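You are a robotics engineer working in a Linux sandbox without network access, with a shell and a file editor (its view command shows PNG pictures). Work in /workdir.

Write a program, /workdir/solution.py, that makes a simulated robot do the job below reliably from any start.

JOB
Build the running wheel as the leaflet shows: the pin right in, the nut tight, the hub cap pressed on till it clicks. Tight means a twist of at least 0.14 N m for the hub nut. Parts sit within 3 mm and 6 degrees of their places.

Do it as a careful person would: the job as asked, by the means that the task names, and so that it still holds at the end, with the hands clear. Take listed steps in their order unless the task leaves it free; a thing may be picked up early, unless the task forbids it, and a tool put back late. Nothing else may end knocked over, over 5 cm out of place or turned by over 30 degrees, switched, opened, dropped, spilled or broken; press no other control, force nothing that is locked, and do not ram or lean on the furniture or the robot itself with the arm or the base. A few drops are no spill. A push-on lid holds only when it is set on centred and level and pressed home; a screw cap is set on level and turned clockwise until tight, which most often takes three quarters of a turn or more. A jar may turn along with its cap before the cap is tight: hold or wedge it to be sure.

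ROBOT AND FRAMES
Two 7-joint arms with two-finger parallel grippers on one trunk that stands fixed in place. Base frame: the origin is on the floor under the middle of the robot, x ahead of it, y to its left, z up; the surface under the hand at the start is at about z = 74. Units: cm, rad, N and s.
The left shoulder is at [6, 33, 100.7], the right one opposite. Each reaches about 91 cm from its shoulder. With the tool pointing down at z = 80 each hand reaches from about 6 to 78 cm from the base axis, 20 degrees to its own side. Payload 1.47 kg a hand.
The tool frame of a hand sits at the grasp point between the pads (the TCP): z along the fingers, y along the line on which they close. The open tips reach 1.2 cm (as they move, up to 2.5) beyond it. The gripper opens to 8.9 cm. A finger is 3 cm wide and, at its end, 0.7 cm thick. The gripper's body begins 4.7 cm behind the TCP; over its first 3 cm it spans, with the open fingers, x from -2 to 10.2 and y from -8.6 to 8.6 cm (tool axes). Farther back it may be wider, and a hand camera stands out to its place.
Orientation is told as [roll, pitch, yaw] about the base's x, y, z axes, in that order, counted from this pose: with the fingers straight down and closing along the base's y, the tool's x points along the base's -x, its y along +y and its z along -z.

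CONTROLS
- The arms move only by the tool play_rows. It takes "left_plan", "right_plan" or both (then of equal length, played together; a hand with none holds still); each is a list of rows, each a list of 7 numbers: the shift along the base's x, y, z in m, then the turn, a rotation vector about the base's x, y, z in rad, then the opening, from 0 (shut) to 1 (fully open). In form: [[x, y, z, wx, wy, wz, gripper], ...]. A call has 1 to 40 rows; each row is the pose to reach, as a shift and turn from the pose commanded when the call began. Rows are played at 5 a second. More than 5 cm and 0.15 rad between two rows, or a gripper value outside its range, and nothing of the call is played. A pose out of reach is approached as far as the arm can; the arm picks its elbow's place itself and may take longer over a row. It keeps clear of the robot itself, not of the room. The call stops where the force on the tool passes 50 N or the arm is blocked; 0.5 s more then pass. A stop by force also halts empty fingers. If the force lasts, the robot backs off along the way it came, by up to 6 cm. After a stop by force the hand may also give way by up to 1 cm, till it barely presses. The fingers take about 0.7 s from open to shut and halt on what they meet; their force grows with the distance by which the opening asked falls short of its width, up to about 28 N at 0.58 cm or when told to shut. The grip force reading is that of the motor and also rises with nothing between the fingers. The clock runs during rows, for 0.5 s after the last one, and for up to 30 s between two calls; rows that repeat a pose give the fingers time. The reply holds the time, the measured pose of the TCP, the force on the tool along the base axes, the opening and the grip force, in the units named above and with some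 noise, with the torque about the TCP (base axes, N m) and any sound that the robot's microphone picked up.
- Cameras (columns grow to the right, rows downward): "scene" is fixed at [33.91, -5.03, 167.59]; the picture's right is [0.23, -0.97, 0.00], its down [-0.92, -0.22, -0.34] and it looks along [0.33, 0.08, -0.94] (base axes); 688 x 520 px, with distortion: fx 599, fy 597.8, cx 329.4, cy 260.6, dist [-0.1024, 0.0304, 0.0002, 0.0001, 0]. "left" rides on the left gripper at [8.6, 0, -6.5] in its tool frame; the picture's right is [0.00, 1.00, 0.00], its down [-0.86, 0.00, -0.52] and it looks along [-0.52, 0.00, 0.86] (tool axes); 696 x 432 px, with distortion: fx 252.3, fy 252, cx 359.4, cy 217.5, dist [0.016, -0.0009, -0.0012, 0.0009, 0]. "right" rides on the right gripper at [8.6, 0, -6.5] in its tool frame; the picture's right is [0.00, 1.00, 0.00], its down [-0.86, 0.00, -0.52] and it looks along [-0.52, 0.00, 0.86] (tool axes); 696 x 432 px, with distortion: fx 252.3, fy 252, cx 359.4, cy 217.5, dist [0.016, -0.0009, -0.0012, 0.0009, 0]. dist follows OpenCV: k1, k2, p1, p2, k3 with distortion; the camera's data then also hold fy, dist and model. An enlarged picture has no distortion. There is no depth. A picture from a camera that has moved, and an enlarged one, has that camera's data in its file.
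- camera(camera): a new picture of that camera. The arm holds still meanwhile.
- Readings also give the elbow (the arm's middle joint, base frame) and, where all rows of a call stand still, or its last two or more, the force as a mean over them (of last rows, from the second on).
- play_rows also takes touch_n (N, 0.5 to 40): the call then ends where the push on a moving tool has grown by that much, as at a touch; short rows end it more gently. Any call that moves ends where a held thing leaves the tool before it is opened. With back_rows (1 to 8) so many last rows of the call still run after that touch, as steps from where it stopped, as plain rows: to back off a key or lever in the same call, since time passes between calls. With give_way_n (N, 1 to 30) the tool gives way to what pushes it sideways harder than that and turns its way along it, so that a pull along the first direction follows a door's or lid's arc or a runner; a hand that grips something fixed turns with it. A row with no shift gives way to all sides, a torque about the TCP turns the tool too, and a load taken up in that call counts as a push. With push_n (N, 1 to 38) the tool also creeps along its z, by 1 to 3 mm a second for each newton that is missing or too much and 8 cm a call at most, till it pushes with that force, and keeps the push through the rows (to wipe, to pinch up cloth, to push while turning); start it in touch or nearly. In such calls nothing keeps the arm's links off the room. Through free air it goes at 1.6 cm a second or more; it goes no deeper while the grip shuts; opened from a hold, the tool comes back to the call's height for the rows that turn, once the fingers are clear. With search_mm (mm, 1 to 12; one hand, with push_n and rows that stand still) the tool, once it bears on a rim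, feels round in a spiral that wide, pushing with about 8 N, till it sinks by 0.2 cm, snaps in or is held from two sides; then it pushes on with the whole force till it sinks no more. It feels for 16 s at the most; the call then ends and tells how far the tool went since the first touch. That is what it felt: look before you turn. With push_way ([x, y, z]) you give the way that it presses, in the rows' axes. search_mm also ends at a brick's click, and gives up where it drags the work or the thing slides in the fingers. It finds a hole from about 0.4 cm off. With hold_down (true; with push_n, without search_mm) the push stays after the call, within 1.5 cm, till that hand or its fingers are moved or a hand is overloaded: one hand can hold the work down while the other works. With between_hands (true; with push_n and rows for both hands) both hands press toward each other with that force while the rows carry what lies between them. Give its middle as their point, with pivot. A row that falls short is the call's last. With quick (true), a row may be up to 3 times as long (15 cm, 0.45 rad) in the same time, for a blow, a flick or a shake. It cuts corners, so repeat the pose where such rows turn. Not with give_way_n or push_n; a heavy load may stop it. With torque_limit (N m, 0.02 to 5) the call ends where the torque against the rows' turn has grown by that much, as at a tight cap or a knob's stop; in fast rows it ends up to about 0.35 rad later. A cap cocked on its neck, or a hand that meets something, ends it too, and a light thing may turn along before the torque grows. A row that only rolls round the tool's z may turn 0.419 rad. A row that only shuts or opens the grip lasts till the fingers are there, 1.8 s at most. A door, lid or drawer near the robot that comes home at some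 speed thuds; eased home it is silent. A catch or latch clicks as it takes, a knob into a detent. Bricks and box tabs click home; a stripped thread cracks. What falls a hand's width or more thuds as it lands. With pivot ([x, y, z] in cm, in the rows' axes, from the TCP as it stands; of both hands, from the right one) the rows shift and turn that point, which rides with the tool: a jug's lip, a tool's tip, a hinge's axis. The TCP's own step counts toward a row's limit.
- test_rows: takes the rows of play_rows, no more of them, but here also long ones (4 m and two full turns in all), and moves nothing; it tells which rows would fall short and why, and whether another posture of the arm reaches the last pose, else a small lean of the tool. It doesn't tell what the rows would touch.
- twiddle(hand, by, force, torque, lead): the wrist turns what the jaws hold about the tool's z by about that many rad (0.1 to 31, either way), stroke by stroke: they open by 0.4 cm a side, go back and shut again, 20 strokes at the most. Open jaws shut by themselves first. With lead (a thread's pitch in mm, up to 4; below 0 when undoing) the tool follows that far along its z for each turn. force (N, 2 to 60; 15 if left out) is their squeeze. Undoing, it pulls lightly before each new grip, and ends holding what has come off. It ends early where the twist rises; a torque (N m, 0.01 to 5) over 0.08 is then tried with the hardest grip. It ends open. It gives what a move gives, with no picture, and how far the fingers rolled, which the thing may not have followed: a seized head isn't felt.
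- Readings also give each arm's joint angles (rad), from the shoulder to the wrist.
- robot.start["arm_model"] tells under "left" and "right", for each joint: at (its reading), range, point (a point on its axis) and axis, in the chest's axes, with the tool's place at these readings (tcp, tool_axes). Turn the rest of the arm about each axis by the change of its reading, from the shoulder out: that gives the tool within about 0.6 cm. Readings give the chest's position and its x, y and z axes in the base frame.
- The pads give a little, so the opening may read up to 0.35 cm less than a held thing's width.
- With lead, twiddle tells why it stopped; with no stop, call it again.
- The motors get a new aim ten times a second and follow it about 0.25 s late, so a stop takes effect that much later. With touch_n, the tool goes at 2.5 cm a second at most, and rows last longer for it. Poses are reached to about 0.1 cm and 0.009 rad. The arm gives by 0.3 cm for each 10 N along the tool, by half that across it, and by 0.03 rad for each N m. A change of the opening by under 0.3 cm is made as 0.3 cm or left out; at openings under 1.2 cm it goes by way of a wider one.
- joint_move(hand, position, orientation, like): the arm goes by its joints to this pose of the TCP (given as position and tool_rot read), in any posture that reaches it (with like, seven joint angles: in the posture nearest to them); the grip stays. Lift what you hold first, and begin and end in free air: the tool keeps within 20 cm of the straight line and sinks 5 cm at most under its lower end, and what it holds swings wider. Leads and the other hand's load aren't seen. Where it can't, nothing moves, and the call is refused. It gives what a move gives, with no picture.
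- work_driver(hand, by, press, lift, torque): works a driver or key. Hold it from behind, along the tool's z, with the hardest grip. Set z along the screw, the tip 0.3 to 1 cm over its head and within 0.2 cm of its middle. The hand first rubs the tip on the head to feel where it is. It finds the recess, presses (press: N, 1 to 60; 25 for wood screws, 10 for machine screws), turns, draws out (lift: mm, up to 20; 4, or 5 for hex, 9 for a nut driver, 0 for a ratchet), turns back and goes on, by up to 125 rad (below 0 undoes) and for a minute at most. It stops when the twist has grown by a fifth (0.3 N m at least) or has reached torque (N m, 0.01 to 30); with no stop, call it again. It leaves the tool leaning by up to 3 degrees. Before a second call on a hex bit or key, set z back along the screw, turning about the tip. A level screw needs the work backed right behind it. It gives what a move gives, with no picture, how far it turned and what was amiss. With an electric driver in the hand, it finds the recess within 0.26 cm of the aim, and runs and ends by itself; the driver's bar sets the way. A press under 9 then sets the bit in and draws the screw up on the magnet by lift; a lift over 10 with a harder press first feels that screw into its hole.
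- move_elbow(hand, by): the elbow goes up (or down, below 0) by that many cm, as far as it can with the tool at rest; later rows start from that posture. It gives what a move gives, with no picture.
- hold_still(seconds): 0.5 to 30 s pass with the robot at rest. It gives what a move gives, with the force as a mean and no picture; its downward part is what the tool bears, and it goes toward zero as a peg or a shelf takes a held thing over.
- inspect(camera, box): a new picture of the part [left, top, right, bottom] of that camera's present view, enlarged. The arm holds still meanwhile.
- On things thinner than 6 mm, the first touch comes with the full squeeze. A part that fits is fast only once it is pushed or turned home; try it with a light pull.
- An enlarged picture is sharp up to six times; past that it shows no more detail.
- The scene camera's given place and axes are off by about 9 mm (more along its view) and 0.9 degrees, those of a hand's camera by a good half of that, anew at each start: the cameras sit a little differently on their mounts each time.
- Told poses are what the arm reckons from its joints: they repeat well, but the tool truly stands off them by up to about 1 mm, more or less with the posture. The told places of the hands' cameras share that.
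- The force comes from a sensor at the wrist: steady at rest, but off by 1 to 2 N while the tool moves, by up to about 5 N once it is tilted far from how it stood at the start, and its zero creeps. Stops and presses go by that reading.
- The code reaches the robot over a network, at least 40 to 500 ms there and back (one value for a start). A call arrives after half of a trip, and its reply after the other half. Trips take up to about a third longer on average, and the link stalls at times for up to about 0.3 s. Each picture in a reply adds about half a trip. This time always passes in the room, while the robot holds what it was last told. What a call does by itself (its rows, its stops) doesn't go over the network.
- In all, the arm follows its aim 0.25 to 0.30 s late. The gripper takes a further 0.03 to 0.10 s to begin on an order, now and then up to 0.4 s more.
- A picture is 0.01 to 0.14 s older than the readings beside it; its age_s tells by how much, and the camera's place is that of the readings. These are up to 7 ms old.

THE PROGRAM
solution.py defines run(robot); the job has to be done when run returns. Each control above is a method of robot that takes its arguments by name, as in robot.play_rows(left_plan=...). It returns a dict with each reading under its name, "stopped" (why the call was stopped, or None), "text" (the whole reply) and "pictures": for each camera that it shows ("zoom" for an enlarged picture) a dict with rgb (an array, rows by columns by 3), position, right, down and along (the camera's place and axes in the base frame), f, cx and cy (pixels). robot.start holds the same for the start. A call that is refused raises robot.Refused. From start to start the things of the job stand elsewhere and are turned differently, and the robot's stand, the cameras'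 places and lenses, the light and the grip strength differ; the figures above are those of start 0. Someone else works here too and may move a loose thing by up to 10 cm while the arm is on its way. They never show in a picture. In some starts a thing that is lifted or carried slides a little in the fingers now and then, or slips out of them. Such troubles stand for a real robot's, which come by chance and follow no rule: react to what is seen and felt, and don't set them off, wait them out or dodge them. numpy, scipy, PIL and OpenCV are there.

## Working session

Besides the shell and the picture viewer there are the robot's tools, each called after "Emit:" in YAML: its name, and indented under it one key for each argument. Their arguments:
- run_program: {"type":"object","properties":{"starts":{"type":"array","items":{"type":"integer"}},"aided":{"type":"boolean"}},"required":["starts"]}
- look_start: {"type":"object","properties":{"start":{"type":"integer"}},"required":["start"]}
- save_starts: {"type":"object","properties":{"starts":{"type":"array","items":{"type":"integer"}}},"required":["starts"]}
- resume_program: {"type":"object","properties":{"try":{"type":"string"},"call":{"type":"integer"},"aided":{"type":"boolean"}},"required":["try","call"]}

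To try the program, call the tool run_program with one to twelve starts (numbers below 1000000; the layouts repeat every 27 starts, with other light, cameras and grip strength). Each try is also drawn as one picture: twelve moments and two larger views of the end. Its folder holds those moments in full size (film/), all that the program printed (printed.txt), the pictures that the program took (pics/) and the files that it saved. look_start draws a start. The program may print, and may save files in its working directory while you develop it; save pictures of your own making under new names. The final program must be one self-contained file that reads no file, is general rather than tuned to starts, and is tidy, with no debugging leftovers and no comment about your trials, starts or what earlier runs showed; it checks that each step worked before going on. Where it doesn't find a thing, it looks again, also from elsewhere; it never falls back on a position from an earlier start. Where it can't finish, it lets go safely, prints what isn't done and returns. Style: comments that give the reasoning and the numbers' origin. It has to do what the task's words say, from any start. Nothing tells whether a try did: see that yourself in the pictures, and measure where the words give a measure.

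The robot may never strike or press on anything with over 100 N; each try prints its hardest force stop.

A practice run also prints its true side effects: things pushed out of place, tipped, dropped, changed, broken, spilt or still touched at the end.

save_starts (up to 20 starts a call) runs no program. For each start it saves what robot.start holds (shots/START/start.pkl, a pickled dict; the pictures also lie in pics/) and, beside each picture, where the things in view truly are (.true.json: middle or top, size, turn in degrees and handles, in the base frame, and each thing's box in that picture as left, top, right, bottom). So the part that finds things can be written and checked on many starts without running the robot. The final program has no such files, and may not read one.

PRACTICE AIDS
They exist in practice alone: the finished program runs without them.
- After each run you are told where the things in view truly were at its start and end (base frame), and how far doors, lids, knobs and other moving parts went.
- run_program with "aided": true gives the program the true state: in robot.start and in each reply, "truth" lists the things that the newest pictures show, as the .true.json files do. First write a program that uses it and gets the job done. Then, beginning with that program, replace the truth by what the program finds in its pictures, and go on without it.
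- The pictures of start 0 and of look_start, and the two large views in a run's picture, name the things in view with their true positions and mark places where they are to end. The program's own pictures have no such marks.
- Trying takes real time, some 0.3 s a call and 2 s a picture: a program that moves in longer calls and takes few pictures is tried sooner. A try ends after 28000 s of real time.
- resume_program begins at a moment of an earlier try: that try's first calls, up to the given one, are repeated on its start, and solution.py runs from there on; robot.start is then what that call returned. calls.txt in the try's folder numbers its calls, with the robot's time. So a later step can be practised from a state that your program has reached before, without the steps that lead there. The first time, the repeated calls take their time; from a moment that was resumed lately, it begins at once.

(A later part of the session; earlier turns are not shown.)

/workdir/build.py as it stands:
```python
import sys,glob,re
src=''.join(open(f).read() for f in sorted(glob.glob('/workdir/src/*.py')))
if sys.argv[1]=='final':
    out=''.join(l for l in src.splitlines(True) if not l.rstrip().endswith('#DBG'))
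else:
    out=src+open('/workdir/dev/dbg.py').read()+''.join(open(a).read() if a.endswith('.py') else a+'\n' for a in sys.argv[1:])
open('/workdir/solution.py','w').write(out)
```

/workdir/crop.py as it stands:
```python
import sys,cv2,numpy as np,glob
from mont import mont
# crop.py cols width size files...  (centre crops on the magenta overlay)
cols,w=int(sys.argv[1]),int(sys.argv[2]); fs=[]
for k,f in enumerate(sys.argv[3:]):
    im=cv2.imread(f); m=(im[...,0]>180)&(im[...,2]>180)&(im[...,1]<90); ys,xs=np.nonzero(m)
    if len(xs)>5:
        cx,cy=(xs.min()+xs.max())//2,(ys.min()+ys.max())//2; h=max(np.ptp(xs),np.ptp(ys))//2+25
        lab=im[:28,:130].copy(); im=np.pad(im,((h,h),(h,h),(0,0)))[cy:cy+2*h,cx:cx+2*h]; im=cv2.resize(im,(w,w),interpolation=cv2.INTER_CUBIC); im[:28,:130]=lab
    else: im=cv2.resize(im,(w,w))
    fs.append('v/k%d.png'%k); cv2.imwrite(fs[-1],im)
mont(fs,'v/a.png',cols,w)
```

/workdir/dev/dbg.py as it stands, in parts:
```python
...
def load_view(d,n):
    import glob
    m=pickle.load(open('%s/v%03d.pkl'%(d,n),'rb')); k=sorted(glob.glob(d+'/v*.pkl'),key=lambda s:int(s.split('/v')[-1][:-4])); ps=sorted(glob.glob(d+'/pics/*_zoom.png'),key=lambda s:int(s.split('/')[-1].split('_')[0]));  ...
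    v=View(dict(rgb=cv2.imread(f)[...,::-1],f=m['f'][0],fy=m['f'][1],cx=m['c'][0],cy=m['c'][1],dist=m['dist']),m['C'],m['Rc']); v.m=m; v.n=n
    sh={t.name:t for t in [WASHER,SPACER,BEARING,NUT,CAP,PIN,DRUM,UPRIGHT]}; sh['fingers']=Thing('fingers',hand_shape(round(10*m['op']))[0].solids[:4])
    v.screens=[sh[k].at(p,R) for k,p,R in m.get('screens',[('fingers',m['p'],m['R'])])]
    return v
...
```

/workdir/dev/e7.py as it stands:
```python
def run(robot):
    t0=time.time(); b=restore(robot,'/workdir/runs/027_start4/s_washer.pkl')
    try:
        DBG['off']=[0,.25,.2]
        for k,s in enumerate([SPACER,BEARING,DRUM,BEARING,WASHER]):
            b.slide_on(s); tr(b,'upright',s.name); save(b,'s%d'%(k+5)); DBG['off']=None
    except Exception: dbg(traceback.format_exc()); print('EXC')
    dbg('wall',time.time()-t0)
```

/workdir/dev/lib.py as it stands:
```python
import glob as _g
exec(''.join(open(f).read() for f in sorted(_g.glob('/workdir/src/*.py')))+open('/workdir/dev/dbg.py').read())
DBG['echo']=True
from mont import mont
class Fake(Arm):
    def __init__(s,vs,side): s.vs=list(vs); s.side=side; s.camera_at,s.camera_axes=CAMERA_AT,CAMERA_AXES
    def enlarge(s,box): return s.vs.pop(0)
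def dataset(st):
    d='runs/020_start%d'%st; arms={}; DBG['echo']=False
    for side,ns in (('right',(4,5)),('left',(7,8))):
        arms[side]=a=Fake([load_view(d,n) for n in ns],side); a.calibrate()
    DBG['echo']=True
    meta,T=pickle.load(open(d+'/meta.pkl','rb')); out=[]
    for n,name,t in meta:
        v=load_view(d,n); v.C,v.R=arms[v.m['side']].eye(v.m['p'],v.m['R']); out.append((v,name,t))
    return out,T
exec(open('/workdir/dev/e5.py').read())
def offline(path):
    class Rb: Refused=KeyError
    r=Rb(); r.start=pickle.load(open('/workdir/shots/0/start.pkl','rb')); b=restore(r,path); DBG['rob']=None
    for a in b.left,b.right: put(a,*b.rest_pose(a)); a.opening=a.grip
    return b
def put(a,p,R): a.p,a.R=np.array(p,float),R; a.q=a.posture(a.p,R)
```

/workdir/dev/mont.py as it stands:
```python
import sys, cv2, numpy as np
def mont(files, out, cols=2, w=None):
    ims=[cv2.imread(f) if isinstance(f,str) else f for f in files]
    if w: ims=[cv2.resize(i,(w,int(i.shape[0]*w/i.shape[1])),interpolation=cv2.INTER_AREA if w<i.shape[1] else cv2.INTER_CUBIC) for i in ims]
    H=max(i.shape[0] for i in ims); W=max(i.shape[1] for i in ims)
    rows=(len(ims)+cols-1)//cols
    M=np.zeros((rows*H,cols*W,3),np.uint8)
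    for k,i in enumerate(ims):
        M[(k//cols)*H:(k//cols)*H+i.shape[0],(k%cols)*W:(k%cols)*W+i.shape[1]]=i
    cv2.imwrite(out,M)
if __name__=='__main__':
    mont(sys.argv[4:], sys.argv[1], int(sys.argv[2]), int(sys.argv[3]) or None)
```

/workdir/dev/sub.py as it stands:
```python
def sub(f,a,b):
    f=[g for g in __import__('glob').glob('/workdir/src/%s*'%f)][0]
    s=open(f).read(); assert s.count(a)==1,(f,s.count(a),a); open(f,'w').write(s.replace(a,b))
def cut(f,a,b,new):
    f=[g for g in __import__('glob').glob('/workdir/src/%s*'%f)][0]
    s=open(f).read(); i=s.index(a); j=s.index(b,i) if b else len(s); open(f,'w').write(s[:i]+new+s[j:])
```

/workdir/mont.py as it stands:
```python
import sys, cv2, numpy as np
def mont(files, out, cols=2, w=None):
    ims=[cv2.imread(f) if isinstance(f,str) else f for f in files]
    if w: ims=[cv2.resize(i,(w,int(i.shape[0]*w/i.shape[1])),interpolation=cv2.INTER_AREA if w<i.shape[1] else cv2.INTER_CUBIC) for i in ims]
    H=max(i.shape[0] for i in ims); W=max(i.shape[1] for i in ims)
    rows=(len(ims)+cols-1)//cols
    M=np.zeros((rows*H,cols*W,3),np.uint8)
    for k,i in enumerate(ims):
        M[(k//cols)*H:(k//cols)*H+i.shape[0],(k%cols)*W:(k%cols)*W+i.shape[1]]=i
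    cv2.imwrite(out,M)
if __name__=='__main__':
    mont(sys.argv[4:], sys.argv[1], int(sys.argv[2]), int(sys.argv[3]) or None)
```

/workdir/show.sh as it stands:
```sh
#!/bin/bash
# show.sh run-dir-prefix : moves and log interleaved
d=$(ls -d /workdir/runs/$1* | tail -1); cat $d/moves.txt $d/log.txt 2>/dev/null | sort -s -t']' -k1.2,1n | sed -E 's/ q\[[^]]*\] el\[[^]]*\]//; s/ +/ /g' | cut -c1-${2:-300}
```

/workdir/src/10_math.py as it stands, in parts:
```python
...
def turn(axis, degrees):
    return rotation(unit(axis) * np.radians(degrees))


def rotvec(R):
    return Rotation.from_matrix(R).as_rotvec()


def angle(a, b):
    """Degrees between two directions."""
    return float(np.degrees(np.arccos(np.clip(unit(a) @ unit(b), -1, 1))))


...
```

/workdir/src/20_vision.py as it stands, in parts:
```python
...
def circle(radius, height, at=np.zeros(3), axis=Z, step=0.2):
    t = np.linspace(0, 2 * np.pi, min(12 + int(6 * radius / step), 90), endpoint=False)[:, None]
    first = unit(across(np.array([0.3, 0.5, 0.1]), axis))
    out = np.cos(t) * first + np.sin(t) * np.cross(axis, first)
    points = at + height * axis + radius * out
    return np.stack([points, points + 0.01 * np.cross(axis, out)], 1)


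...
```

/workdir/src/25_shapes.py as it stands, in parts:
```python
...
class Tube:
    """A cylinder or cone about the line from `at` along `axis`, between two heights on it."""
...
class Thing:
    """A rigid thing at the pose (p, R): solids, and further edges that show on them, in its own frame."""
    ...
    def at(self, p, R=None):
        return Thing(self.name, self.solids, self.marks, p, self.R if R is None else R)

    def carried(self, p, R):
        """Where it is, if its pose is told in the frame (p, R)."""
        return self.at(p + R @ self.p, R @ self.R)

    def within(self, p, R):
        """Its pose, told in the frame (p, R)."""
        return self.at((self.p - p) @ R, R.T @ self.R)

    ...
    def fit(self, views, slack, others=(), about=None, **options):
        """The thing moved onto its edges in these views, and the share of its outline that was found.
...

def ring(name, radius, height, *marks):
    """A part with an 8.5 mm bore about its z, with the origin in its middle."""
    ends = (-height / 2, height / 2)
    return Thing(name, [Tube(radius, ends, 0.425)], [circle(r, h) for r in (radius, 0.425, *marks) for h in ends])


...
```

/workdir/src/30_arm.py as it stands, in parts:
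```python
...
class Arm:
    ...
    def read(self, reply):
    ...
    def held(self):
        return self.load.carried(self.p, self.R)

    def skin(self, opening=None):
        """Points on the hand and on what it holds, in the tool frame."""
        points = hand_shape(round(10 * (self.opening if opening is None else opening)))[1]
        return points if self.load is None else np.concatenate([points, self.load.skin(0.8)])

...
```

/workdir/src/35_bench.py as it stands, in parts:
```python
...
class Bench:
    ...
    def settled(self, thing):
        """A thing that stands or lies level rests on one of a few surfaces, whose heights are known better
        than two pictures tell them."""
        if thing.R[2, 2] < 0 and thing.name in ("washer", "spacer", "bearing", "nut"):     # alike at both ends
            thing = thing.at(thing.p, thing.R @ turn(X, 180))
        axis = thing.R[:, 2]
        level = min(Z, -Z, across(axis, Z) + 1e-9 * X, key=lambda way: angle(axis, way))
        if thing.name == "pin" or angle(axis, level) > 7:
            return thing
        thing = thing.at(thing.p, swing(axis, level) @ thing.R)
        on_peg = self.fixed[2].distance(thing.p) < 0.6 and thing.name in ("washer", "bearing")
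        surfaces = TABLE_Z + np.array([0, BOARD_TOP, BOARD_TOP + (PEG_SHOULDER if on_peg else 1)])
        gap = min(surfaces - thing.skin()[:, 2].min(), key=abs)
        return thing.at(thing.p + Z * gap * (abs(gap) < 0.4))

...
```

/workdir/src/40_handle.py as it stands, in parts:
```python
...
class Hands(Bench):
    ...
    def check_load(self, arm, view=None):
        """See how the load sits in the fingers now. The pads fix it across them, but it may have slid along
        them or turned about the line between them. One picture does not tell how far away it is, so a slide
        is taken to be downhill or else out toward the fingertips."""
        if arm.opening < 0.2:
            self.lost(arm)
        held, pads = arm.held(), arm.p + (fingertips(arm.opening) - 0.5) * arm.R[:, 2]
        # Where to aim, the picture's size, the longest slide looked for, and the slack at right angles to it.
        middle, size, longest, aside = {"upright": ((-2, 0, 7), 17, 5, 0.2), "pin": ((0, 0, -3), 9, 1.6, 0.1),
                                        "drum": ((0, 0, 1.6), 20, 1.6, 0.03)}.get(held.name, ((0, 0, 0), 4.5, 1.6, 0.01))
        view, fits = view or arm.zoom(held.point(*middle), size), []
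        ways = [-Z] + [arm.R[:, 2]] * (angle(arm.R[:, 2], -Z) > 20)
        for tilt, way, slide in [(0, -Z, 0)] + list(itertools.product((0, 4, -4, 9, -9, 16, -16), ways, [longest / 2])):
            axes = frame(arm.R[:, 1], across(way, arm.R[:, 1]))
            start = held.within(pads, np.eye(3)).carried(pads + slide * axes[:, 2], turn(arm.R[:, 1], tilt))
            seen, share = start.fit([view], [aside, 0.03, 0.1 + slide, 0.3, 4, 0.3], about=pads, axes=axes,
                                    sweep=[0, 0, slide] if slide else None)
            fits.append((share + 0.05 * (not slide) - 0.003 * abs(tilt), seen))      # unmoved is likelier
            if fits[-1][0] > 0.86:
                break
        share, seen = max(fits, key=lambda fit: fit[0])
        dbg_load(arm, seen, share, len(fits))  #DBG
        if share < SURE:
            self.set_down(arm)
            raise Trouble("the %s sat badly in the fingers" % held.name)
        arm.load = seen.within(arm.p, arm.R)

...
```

View /workdir/v/a.png

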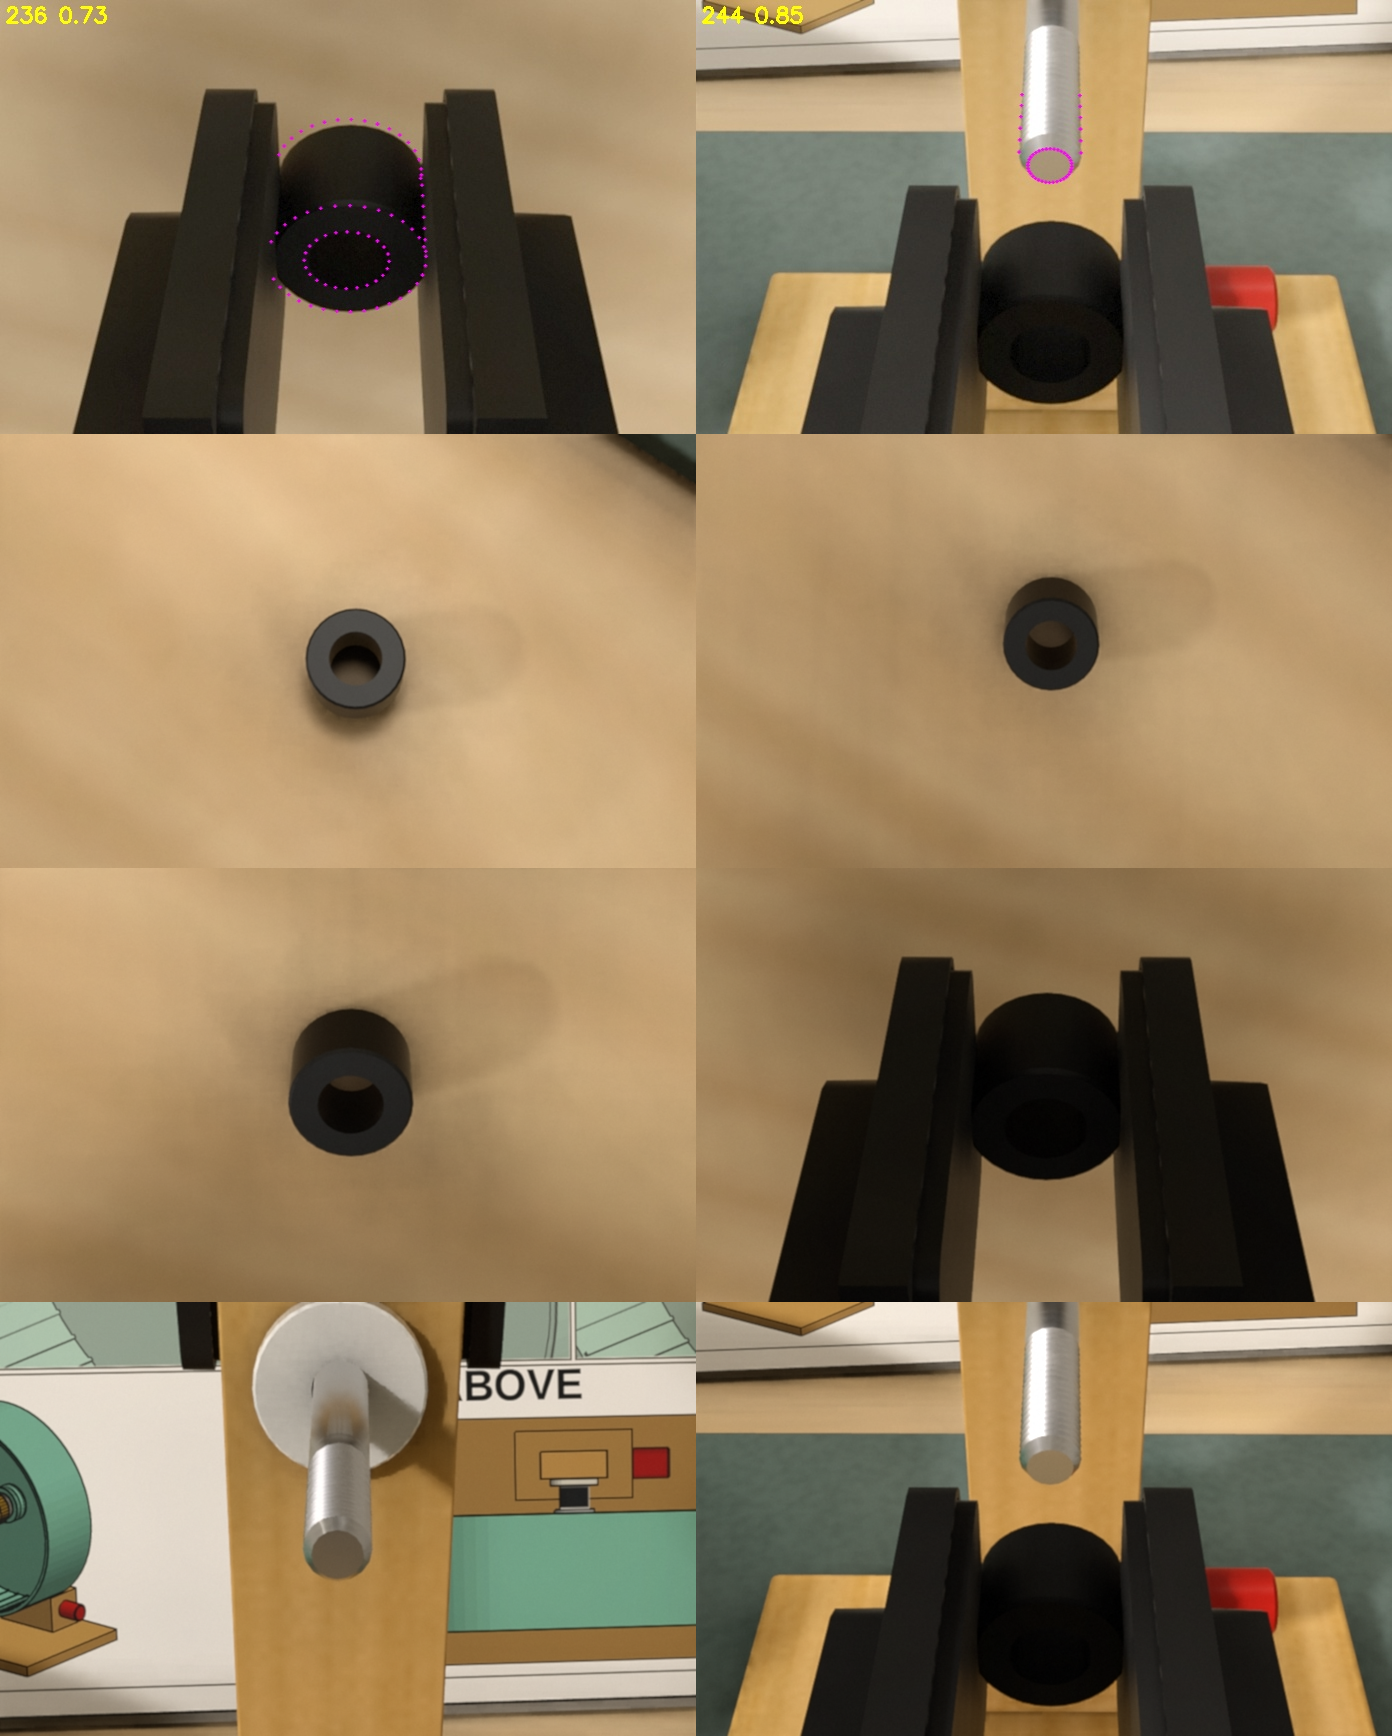

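```bash
cd /workdir; grep -H "load \(spacer\|washer\|bearing\|pin\)" runs/02[5-8]*/log.txt | awk -F'[][]' '{print $1,$2,$3,$4,$6,$8,$9}' | sed 's/runs.//; s/.log.txt://' | awk '!s[$1 $4]++ || s[$1 $4]==2' | cut -c1-150; cat > dev/t4.py <<'EOF'
exec(open('/workdir/dev/lib.py').read())
def mk(name,r,h,b,hole=.425,marks=()):
    ends=(-h/2+b,h/2-b)
    return Thing(name,[Tube(r-b,ends,hole)],[circle(q,e) for q in (r-b,hole,*marks) for e in ends])
cases=[('028_start4',236,'spacer',2.04),('028_start4',244,'spacer',2.04),('027_start4',170,'washer',2.02),('027_start4',178,'washer',2.02)]+eval(sys.argv[1])
for d,n,name,z in cases:
    v=load_view('runs/'+d,n); v.screens=v.screens[:1]; p,R=v.m['p'],v.m['R']
    r,h,m={'spacer':(.795,1.2,()),'washer':(1.285,.4,()),'bearing':(1.09,.7,(.612,.9))}[name]
    for b in 0,.015,.03,.045:
        T=mk(name,r,h,b,marks=m).at([0,0,z],turn(X,180)).carried(p,R)
        s,sh=T.fit([v],[.01,.03,.2,.3,4,.3],axes=R,sweep=[0,0,.3]); a=s.within(p,R)
        s2,sh2=T.at(s.p).fit([v],[.5,.03,.5,.1,.1,.1],axes=R); a2=s2.within(p,R)
        print(d,n,name,b,a.p,'tilt %.1f sh %.2f'%(np.degrees(rotvec(a.R@turn(X,180).T))[1],sh),'| free',a2.p,'%.2f'%sh2)
EOF
```

```text
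025_start4 48  load spacer  -0.67 -0.01  2.45  0.03 -0.01 -0.04 -0.1   0.52 -0.07  share 0.85 op 1.57 n 10
026_start4 48  load spacer  -0.66  0.01  2.44 -0.01  0.01 -0.   -0.08 -1.69 -0.04  share 0.93 op 1.57 n 1
026_start4 140  load pin   0.41 -0.01  1.98  0.01 -0.01  0.02  0.11  1.55 -0.02  share 0.98 op 1.57 n 1
026_start4 146  load pin   0.33 -0.    2.02 -0.08  0.    0.04 -0.   -0.71 -0.01  share 0.95 op 1.57 n 1
027_start32 101  load pin   4.25 -0.01  1.97 -0.13 -0.01  0.18 -0.1   0.08 -0.18  share 0.72 op 0.60 n 10
027_start32 141  load pin  0.26 0.01 2.28  0.02  0.01 -0.01 -0.1  -0.34 -0.23  share 0.92 op 1.56 n 1
027_start32 179  load washer  -0.04  0.    2.1  -0.05  0.    0.07 -0.05  1.42  0.    share 0.80 op 2.48 n 10
027_start32 186  load washer  -0.06  0.    2.14 -0.03 -0.    0.03  0.02 -0.09 -0.    share 0.91 op 2.48 n 1
027_start32 247  load spacer  -0.17  0.    2.16 -0.16  0.    0.14 -0.01  0.29  0.    share 1.00 op 1.52 n 1
027_start32 255  load spacer  -0.26  0.    2.27 -0.09  0.    0.1  -0.07  1.15  0.    share 1.00 op 1.52 n 1
027_start32 290  load bearing  -0.38  0.01  2.33 -0.33  0.01  0.34  0.16 -2.04  0.    share 0.85 op 2.16 n 10
027_start32 298  load bearing  -0.37  0.01  2.32  0.01 -0.   -0.01  0.07 -0.54  0.    share 0.98 op 2.16 n 1
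027_start4 48  load spacer  -0.99  0.01  2.52 -0.26  0.01  0.21 -0.16  1.99  0.    share 0.88 op 1.57 n 3
027_start4 132  load pin   0.22 -0.01  2.06  0.01 -0.01  0.02 -0.06  0.21 -0.15  share 1.02 op 1.57 n 1
027_start4 138  load pin   0.14 -0.01  2.11 -0.08 -0.01  0.05  0.02 -0.74  0.04  share 0.92 op 1.57 n 1
027_start4 170  load washer   0.03 -0.    2.22 -0.04 -0.    0.14 -0.13  1.53  0.    share 0.95 op 2.48 n 1
027_start4 178  load washer  -0.02 -0.    2.28 -0.05  0.    0.06 -0.06 -0.05  0.    share 0.99 op 2.48 n 1
027_start4 236  load spacer  -0.35 -0.01  2.44 -0.35 -0.01  0.39 -0.01  1.41  0.    share 0.97 op 1.60 n 2
028_start4 236  load spacer   0.05 -0.04  2.09  0.02 -0.04  0.05  0.02  2.94 -0.    share 0.77 op 1.60 n 8
028_start4 244  load spacer  -0.01 -0.03  2.17 -0.06  0.01  0.08  -0.08 -18.88  -0.01  share 0.71 op 1.60 n 15
```

```bash
cd /workdir; python3 dev/t4.py "[('027_start32',179,'washer',2.02),('027_start32',247,'spacer',2.02),('027_start32',290,'bearing',1.95),('027_start32',298,'bearing',1.95)]"; rm -f v/a.png; python3 crop.py 3 460 runs/027_start32/f{179,247,290}.jpg
```

```text
028_start4 236 spacer 0 [-0.    0.01  2.15] tilt 3.0 sh 0.74 | free [-0.31 -0.01  2.41] 0.95
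028_start4 236 spacer 0.015 [-0.   -0.01  2.12] tilt 1.9 sh 0.90 | free [-0.14 -0.    2.24] 0.95
028_start4 236 spacer 0.03 [ 0.  -0.   2.1] tilt 1.5 sh 0.96 | free [-0.01 -0.    2.1 ] 0.98
028_start4 236 spacer 0.045 [0.   0.   2.07] tilt 0.3 sh 0.82 | free [0.13 0.   1.96] 0.98
028_start4 244 spacer 0 [-0.    0.01  2.14] tilt 3.1 sh 0.68 | free [-0.33 -0.    2.43] 0.86
028_start4 244 spacer 0.015 [-0.   -0.01  2.12] tilt 2.6 sh 0.85 | free [-0.15 -0.    2.26] 0.86
028_start4 244 spacer 0.03 [ 0.  -0.   2.1] tilt 1.7 sh 0.88 | free [ 0.03 -0.    2.08] 0.83
028_start4 244 spacer 0.045 [0.   0.   2.07] tilt 0.2 sh 0.76 | free [ 0.21 -0.    1.89] 0.79
027_start4 170 washer 0 [-0.    0.    2.25] tilt 1.3 sh 0.89 | free [-0.1   0.    2.35] 0.90
027_start4 170 washer 0.015 [0.   0.   2.23] tilt 0.6 sh 0.87 | free [-0.01  0.01  2.25] 0.90
027_start4 170 washer 0.03 [ 0.   -0.    2.22] tilt 0.0 sh 0.81 | free [-0.   -0.    2.22] 0.81
027_start4 170 washer 0.045 [ 0.  -0.   2.2] tilt -0.7 sh 0.83 | free [ 0.1  -0.    2.11] 0.77
027_start4 178 washer 0 [-0.   -0.    2.26] tilt 1.6 sh 0.94 | free [-0.13 -0.    2.39] 0.89
027_start4 178 washer 0.015 [0.   0.   2.24] tilt 0.9 sh 0.90 | free [-0.06 -0.    2.3 ] 0.93
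027_start4 178 washer 0.03 [ 0.   -0.    2.22] tilt 0.2 sh 0.79 | free [-0.01 -0.    2.23] 0.79
027_start4 178 washer 0.045 [ 0.   -0.01  2.2 ] tilt -0.6 sh 0.78 | free [ 0.08 -0.    2.12] 0.77
027_start32 179 washer 0 [-0.   -0.    2.07] tilt 1.8 sh 0.73 | free [-0.15 -0.    2.23] 0.78
027_start32 179 washer 0.015 [ 0.   -0.    2.05] tilt 1.1 sh 0.78 | free [-0.1  -0.    2.15] 0.79
027_start32 179 washer 0.03 [-0.   -0.    2.03] tilt 0.4 sh 0.78 | free [-0.03 -0.    2.07] 0.79
027_start32 179 washer 0.045 [ 0.   -0.    2.02] tilt -0.5 sh 0.75 | free [ 0.07 -0.    1.95] 0.72
027_start32 247 spacer 0 [-0.    0.    2.03] tilt 3.0 sh 0.70 | free [-0.27  0.01  2.27] 0.91
027_start32 247 spacer 0.015 [-0.  0.  2.] tilt 2.0 sh 0.91 | free [-0.07  0.    2.06] 0.91
027_start32 247 spacer 0.03 [ 0.   -0.    1.98] tilt 1.4 sh 0.91 | free [ 0.1  -0.01  1.89] 0.78
027_start32 247 spacer 0.045 [-0.   -0.    1.95] tilt 0.3 sh 0.80 | free [-0.01 -0.    1.95] 0.80
027_start32 290 bearing 0 [ 0.   -0.01  1.96] tilt 1.2 sh 0.65 | free [-0.31  0.01  2.26] 0.82
027_start32 290 bearing 0.015 [-0.   -0.01  1.94] tilt 1.2 sh 0.80 | free [-0.13  0.    2.07] 0.87
027_start32 290 bearing 0.03 [-0.   -0.    1.92] tilt 0.6 sh 0.83 | free [-0.07  0.    1.98] 0.81
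027_start32 290 bearing 0.045 [-0.   -0.01  1.9 ] tilt 0.1 sh 0.77 | free [-0.01 -0.01  1.91] 0.78
027_start32 298 bearing 0 [ 0.   -0.    1.94] tilt -0.3 sh 0.71 | free [-0.29  0.01  2.23] 0.85
027_start32 298 bearing 0.015 [-0.   -0.    1.93] tilt 0.1 sh 0.81 | free [-0.1   0.    2.04] 0.80
027_start32 298 bearing 0.03 [ 0.   -0.    1.92] tilt 0.5 sh 0.87 | free [-0.04  0.    1.96] 0.81
027_start32 298 bearing 0.045 [ 0.  -0.   1.9] tilt 0.2 sh 0.81 | free [-0.01 -0.    1.91] 0.79
```

View /workdir/v/a.png

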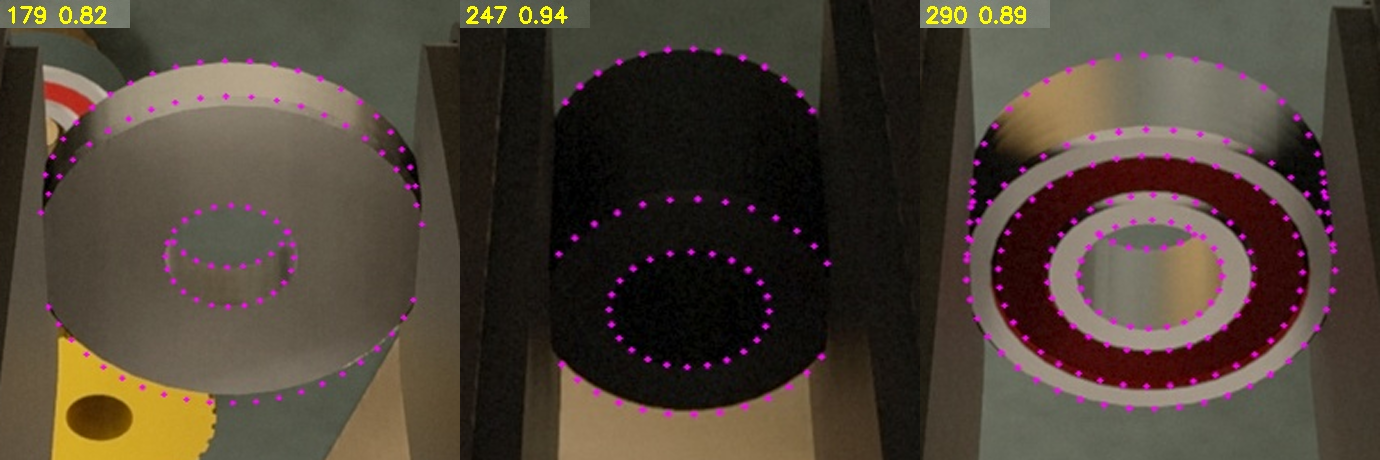

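```bash
cd /workdir; cat > /tmp/p1.py <<'EOF'
import sys; sys.path.insert(0,'/workdir/dev')
from sub import *
sub('25','''    ends = (-height / 2, height / 2)
''','''    radius, ends = radius - ROUNDING, (ROUNDING - height / 2, height / 2 - ROUNDING)
''')
sub('25','''def ring(name''','''ROUNDING = 0.03     # edges are rounded, so they show that far inside the sharp corner


def ring(name''')
sub('35','gap = min(surfaces - thing.skin()','gap = min(surfaces + ROUNDING - thing.skin()')
sub('40','''            fits.append((share + 0.05 * (not slide) - 0.003 * abs(tilt), seen))      # unmoved is likelier
            if fits[-1][0] > 0.86:
                break
''','''            # Unmoved is likelier, and a small part's tilt shows too little to be believed lightly.
            fits.append((share + 0.05 * (not slide) - 0.05 / size * angle(seen.R[:, 2], held.R[:, 2]), seen))
            if fits[-1][0] > 0.8:
                break
''')
EOF
python3 /tmp/p1.py; python3 build.py dev/e5.py dev/e7.py
```

```text
(no output)
```

Emit:
resume_program:
  try: "027_start4"
  call: 218
  aided: true

```text
start 4: the program ran to its end; ended at 626 s after 169 calls; force stops 0; side effects: runner upright is still touched; runner drum is still touched; picture: runs/029_start4/film.png
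truly, at the start (base frame, cm): wheel upright middle [63.7, -9.2, 79.8], turned -90.0 degrees; locking pin middle [51.8, -11.3, 76.1], turned -90.0 degrees; nylon washer middle [70.5, -17.2, 75.9], turned -90.0 degrees; nylon washer middle [70.5, -23.7, 75.9], turned -90.0 degrees; axle spacer middle [74.7, 0.2, 75.5], turned 60.0 degrees; ball bearing middle [64.5, -17.2, 76.0], turned -90.0 degrees; ball bearing middle [64.5, -23.7, 76.0], turned -90.0 degrees; wheel drum middle [67.1, 24.8, 78.0], turned -13.0 degrees; hub nut middle [56.9, -25.4, 75.6], turned -4.0 degrees; hub cap middle [44.9, -23.8, 74.8], turned 96.0 degrees; wheel foot middle [64.0, 4.3, 77.1], turned -90.0 degrees; running wheel work board middle [63.0, 4.3, 75.1], turned -90.0 degrees
truly, at the end (base frame, cm): wheel upright middle [65.7, 4.3, 83.3], turned -90.0 degrees; locking pin middle [68.6, 3.0, 77.8], turned -90.0 degrees; nylon washer middle [68.2, 4.3, 88.5], turned -91.0 degrees; nylon washer middle [70.6, -23.7, 75.9], turned -90.0 degrees; axle spacer middle [67.4, 4.3, 88.5], turned -88.0 degrees; ball bearing middle [64.6, -17.2, 76.0], turned -90.0 degrees; ball bearing middle [62.3, 4.4, 88.8], turned -87.0 degrees; wheel drum middle [59.3, 4.4, 88.3], turned -97.0 degrees; hub nut middle [57.0, -25.4, 75.6], turned -4.0 degrees; hub cap middle [44.9, -23.8, 74.8], turned 96.0 degrees; wheel foot middle [64.6, 4.2, 77.2], turned -90.0 degrees; running wheel work board middle [63.1, 4.3, 75.1], turned -90.0 degrees; leaflet middle [91.1, 10.0, 87.3], turned -86.0 degrees
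EXC
```

```bash
cd /workdir; grep -v "] go " runs/029_start4/log.txt | cut -c1-180
```

```text
[225] examine spacer [42.82 -9.73 74.61] tilt 0.4 yaw 2.3 share 0.88 err [-0.08 -0.03  0.01] (true tilt 0 yaw -2.0)
[225] grip spacer z [-0. -0. -1.] y [ 0.34 -0.94  0.  ] depth 0.50 gap 1.40
[229] above spacer [42.87 -9.71 74.6 ] tilt 0.0 yaw 2.3 share 0.85 err [-0.03 -0.01  0.  ] (true tilt 0 yaw -2.0)
[238] load spacer [-0.06 -0.    2.09] moved [-0.02 -0.    0.12] turned [0.01 0.87 0.  ] share 0.94 op 1.60 n 1
[239] refused it found no way there; nothing moved
[246] load spacer [-0.07 -0.    2.09] moved [-0.02 -0.    0.  ] turned [ 0.04  0.08 -0.  ] share 0.90 op 1.57 n 1
[246] tip [ 0.16 -0.01 -0.27] 0.86 [61.28  4.15 88.47]
[251] advance -5.60 4 short 1.44 [-1.  -0.3 -1.6]
[252] search 6.11 [-5.2  -0.34 -0.99] stopped in row 2 (right hand): it sank and bears again, or is held from two sides; the commanded pose is now the measured one
[256] advance -1.60 6 short 0.66 [-2.  -0.8 -1.8]
[260] home -0.04 seen [0.12 0.02 0.01] 0.65
[262]    T wheel upright [65.1, 4.2, 83.2] -90.00 90
[262]    T axle spacer [66.7, 4.2, 88.5] -90.00 90
[262] SAVED s5
[269] examine bearing [ 64.46 -23.74  75.94] tilt 1.0 yaw 7.9 share 0.91 err [-0.04 -0.04 -0.06] (true tilt 0 yaw -90.0)
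[269] grip bearing z [-0.  0. -1.] y [ 0.34 -0.94 -0.  ] depth 0.60 gap 1.40
[273] above bearing [ 64.52 -23.73  76.06] tilt 0.0 yaw 8.0 share 0.80 err [ 0.02 -0.03  0.06] (true tilt 0 yaw -90.0)
[280] load bearing [ 0.05 -0.02  1.91] moved [-0.01 -0.02 -0.  ] turned [ 0.13  0.6  -0.  ] share 0.64 op 2.12 n 8
[281] refused it found no way there; nothing moved
[283] refused it found no way there; nothing moved
[284] refused it found no way there; nothing moved
[286] refused it found no way there; nothing moved
[293] load bearing [-0.22 -0.01  1.89] moved [-0.28  0.01 -0.02] turned [ 0.   -2.6  -0.02] share 0.75 op 2.12 n 15
[293] tip [ 0.01 -0.02 -0.07] 0.82 [61.29  4.13 88.4 ]
[297] advance -5.60 4 short 1.33 [-0.6 -0.7 -1.6]
[298] search 0.92 [-8.42 -0.45 -1.69] None
[299] advance -3.20 10 short 3.00 [-5.5 -1.8 -3.5]
[303] advance -2.30 6 short 4.98 [-1.6 -1.3 -2. ]
[307] home 4.28 seen [0.55 0.   0.03] 0.54
[309]    T wheel upright [65.2, 4.2, 83.2] -90.00 90
[309]    T ball bearing [64.5, -17.2, 76.0] -90.00 0
[309]    T ball bearing [61.4, 4.1, 88.5] -90.00 88
[309] SAVED s6
[320] examine drum [67.14 24.76 75.01] tilt 0.2 yaw 0.7 share 0.90 err [ 0.03 -0.04  0.11] (true tilt 0 yaw -13.0)
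[320] grip drum z [-0. -0. -1.] y [ 0.34 -0.94  0.  ] depth 0.45 gap 1.40
[324] above drum [67.14 24.74 74.89] tilt 0.0 yaw 0.7 share 0.90 err [ 0.04 -0.06 -0.01] (true tilt 0 yaw -13.0)
[331] load drum [ 0.05 -0.01  3.08] moved [ 0.03 -0.01  0.08] turned [ 0.26  0.01 -0.  ] share 0.91 op 3.37 n 1
[344] examine drum [38.23  7.32 73.91] tilt 0.1 yaw -1.1 share 0.93 err [-0.07 -0.08 -0.09] (true tilt 0 yaw -34.0)
[344] grip drum z [ 0. -0. -1.] y [ 0.34 -0.94  0.  ] depth 0.45 gap 1.40
[349] steady upright [67.99  4.03 75.54] tilt 2.2 yaw 0.3 share 0.59 err [-0.04 -0.15 -0.25] (true tilt 90 yaw -90.0)
[355] held [ 0.17 -0.01 -0.02] [-1.53  1.18 12.48]
[361] stand upright [68.38  4.06 75.75] tilt 1.0 yaw 0.1 share 0.78 err [ 0.01 -0.04 -0.09] (true tilt 89 yaw -90.0)
[361]     [-0.07  1.01  0.15]
[367] tip [0.03 0.02 0.03] 0.52 [61.53  4.08 88.46]
[367] grip drum z [ 0. -0. -1.] y [ 0.34 -0.94  0.  ] depth 0.45 gap 1.40
[373] above drum [38.3   7.4  73.99] tilt 0.0 yaw -0.8 share 0.52 err [ 0.   -0.   -0.01] (true tilt 0 yaw -34.0)
[380] load drum [-0.05 -0.01  3.24] moved [-0.08 -0.01  0.16] turned [ 0.22 -0.16  0.  ] share 0.77 op 3.40 n 8
[384] load drum [-0.09 -0.03  3.27] moved [-0.04 -0.02  0.03] turned [-0.34  0.18 -0.01] share 0.84 op 3.40 n 1
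[386] advance -5.60 4 short 1.51 [-1.5 -0.8 -3.6]
[387] search 0.66 [-8.73 -1.6  -3.3 ] None
[387] Traceback (most recent call last):
  File "solution.py", line 1581, in run
    b.slide_on(s); tr(b,'upright',s.name); save(b,'s%d'%(k+5)); DBG['off']=None
    ~~~~~~~~~~^^^
  File "solution.py", line 1444, in slide_on
    raise Trouble("the %s did not go on the axle" % shape.name)
<run_path>.Trouble: the drum did not go on the axle

[387] wall 831.19
```

```bash
cd /workdir; rm -f v/a.png; python3 mont.py v/a.png 3 600 runs/029_start4/f{280,293,290,260,307,349,364,367,373,380,384,361}.jpg; ./show.sh 029_start4 300 | sed -n '/^\[28[0-9]\]/,/^\[303\]/p' | cut -c1-300 | head -42
```

```text
[280] load bearing [ 0.05 -0.02 1.91] moved [-0.01 -0.02 -0. ] turned [ 0.13 0.6 -0. ] share 0.64 op 2.12 n 8
[280] go right [52.03 4.16 85.88] 0 2.00
[281] refused it found no way there; nothing moved
[281] go right [52.03 4.16 85.88] 1 2.00
[282] 434.5 r p[ 60.48 -23.7 94.02] z[-0.01 0. -1. ] y[ 0.34 -0.94 -0. ] op 2.12 F[ 0. -1.4 -0.8] T[0.22 0.01 0. ] 
[283] refused it found no way there; nothing moved
[283] go right [52.03 4.16 85.88] 1 2.00
[284] refused it found no way there; nothing moved
[284] go right [52.03 4.16 85.88] 2 2.00
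[285] 436.6 r p[ 60.5 -23.66 93.97] z[-0.01 0. -1. ] y[ 0.34 -0.94 -0. ] op 2.12 F[-0.3 -1.4 -0.2] T[ 0.22 -0.04 0. ] 
[286] refused it found no way there; nothing moved
[286] go right [52.03 4.16 85.88] 1 2.00
[287] 439.0 r p[ 41.99 -19.98 103.01] z[ 0. -0. -1.] y[ 0. -1. 0.] op 2.12 F[ 0. -1.1 -0.2] T[0.18 0. 0.01] 
[288] 442.9 r p[52.07 4.22 85.92] z[ 1. -0.01 -0.06] y[-0.01 -1. 0. ] op 2.12 F[-0.6 -0.4 -1.8] T[ 0.01 -0.22 0.06] 
[289] 444.2 r p[52.1 4.17 85.95] z[ 1. -0.01 -0.06] y[-0.01 -1. 0.01] op 2.12 F[-0.53 -0.42 -1.71] T[ 0.02 -0.18 0.07] 
[291] 446.7 r p[56.83 4.21 88.56] z[ 1. -0. -0.06] y[-0. -1. 0.] op 2.12 F[-0.7 -0.5 -2.2] T[ 0.02 -0.29 0.09] 
[292] 448.0 r p[56.84 4.21 88.57] z[ 1. -0. -0.06] y[-0. -1. 0.] op 2.12 F[-0.81 -0.56 -2.26] T[ 0.02 -0.29 0.07] 
[293] load bearing [-0.22 -0.01 1.89] moved [-0.28 0.01 -0.02] turned [ 0. -2.6 -0.02] share 0.75 op 2.12 n 15
[293] tip [ 0.01 -0.02 -0.07] 0.82 [61.29 4.13 88.4 ]
[294] 450.7 r p[58.58 4.12 88.66] z[ 1. -0. -0.02] y[-0. -1. 0.] op 2.12 F[-0.8 -0.4 -2.1] T[ 0.01 -0.26 0.06] 
[295] 451.7 r p[58.53 4.09 88.67] z[ 1. -0. -0.01] y[-0. -1. 0.01] op 2.12 F[-0.8 -0.7 -2. ] T[ 0.01 -0.25 0.11] 
[296] 453.4 r p[58.58 4.12 88.85] z[ 1. -0.01 -0.02] y[-0.01 -1. 0. ] op 2.12 F[-0.7 -0.6 -2.4] T[ 0.01 -0.32 0.1 ] 
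[297] 455.4 r p[59.23 4.15 88.79] z[ 1. -0.01 -0.02] y[-0.01 -1. 0. ] op 2.12 F[-0.6 -0.7 -1.6] T[ 0.01 -0.2 0.11] stopped in row 6 (right hand): the force on the tool changed by as much as was asked; the commanded pose now lies on the row's line, as far along as the tool got
[297] advance -5.60 4 short 1.33 [-0.6 -0.7 -1.6]
[298] 472.7 r p[59.97 4.13 88.62] z[ 1. -0.02 -0.04] y[-0.02 -1. 0.01] op 2.12 F[-8.42 -0.45 -1.69] T[ 0.02 -0.09 0.09] the right tool went since the first touch: [0.66, -0.12, -0.14]
[298] search 0.92 [-8.42 -0.45 -1.69] None
[299] 474.1 r p[59.95 4.16 88.6 ] z[ 1. -0.02 -0.04] y[-0.02 -1. 0.01] op 2.12 F[-5.5 -1.8 -3.5] T[ 0.05 -0.22 0.06] stopped in row 3 (right hand): the force on the tool changed by as much as was asked; the commanded pose now lies on the row's line, as far along as the tool got
[299] advance -3.20 10 short 3.00 [-5.5 -1.8 -3.5]
[300] 475.6 r p[60.14 4.23 88.79] z[ 1. -0.02 -0.04] y[-0.02 -1. 0.01] op 3.04 F[-1.61 -0.78 -2.2 ] T[ 0.02 -0.22 0.13] 
[301] 477.0 r p[58.37 4.13 88.58] z[ 1. 0. -0.05] y[ 0. -1. 0.] op 3.04 F[-1. -0.6 -2. ] T[ 0.02 -0.28 0.11] 
[302] 478.3 r p[58.36 4.12 88.61] z[ 1. -0. -0.04] y[-0. -1. 0.] op 1.12 F[-0.91 -0.55 -2.02] T[ 0.03 -0.28 0.09] 
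[303] 480.0 r p[58.61 4.19 88.59] z[ 1. -0. -0.05] y[-0. -1. 0.] op 1.12 F[-1.6 -1.3 -2. ] T[ 0.03 -0.24 0.11] stopped in row 5 (right hand): the force on the tool changed by as much as was asked; the commanded pose now lies on the row's line, as far along as the tool got
```

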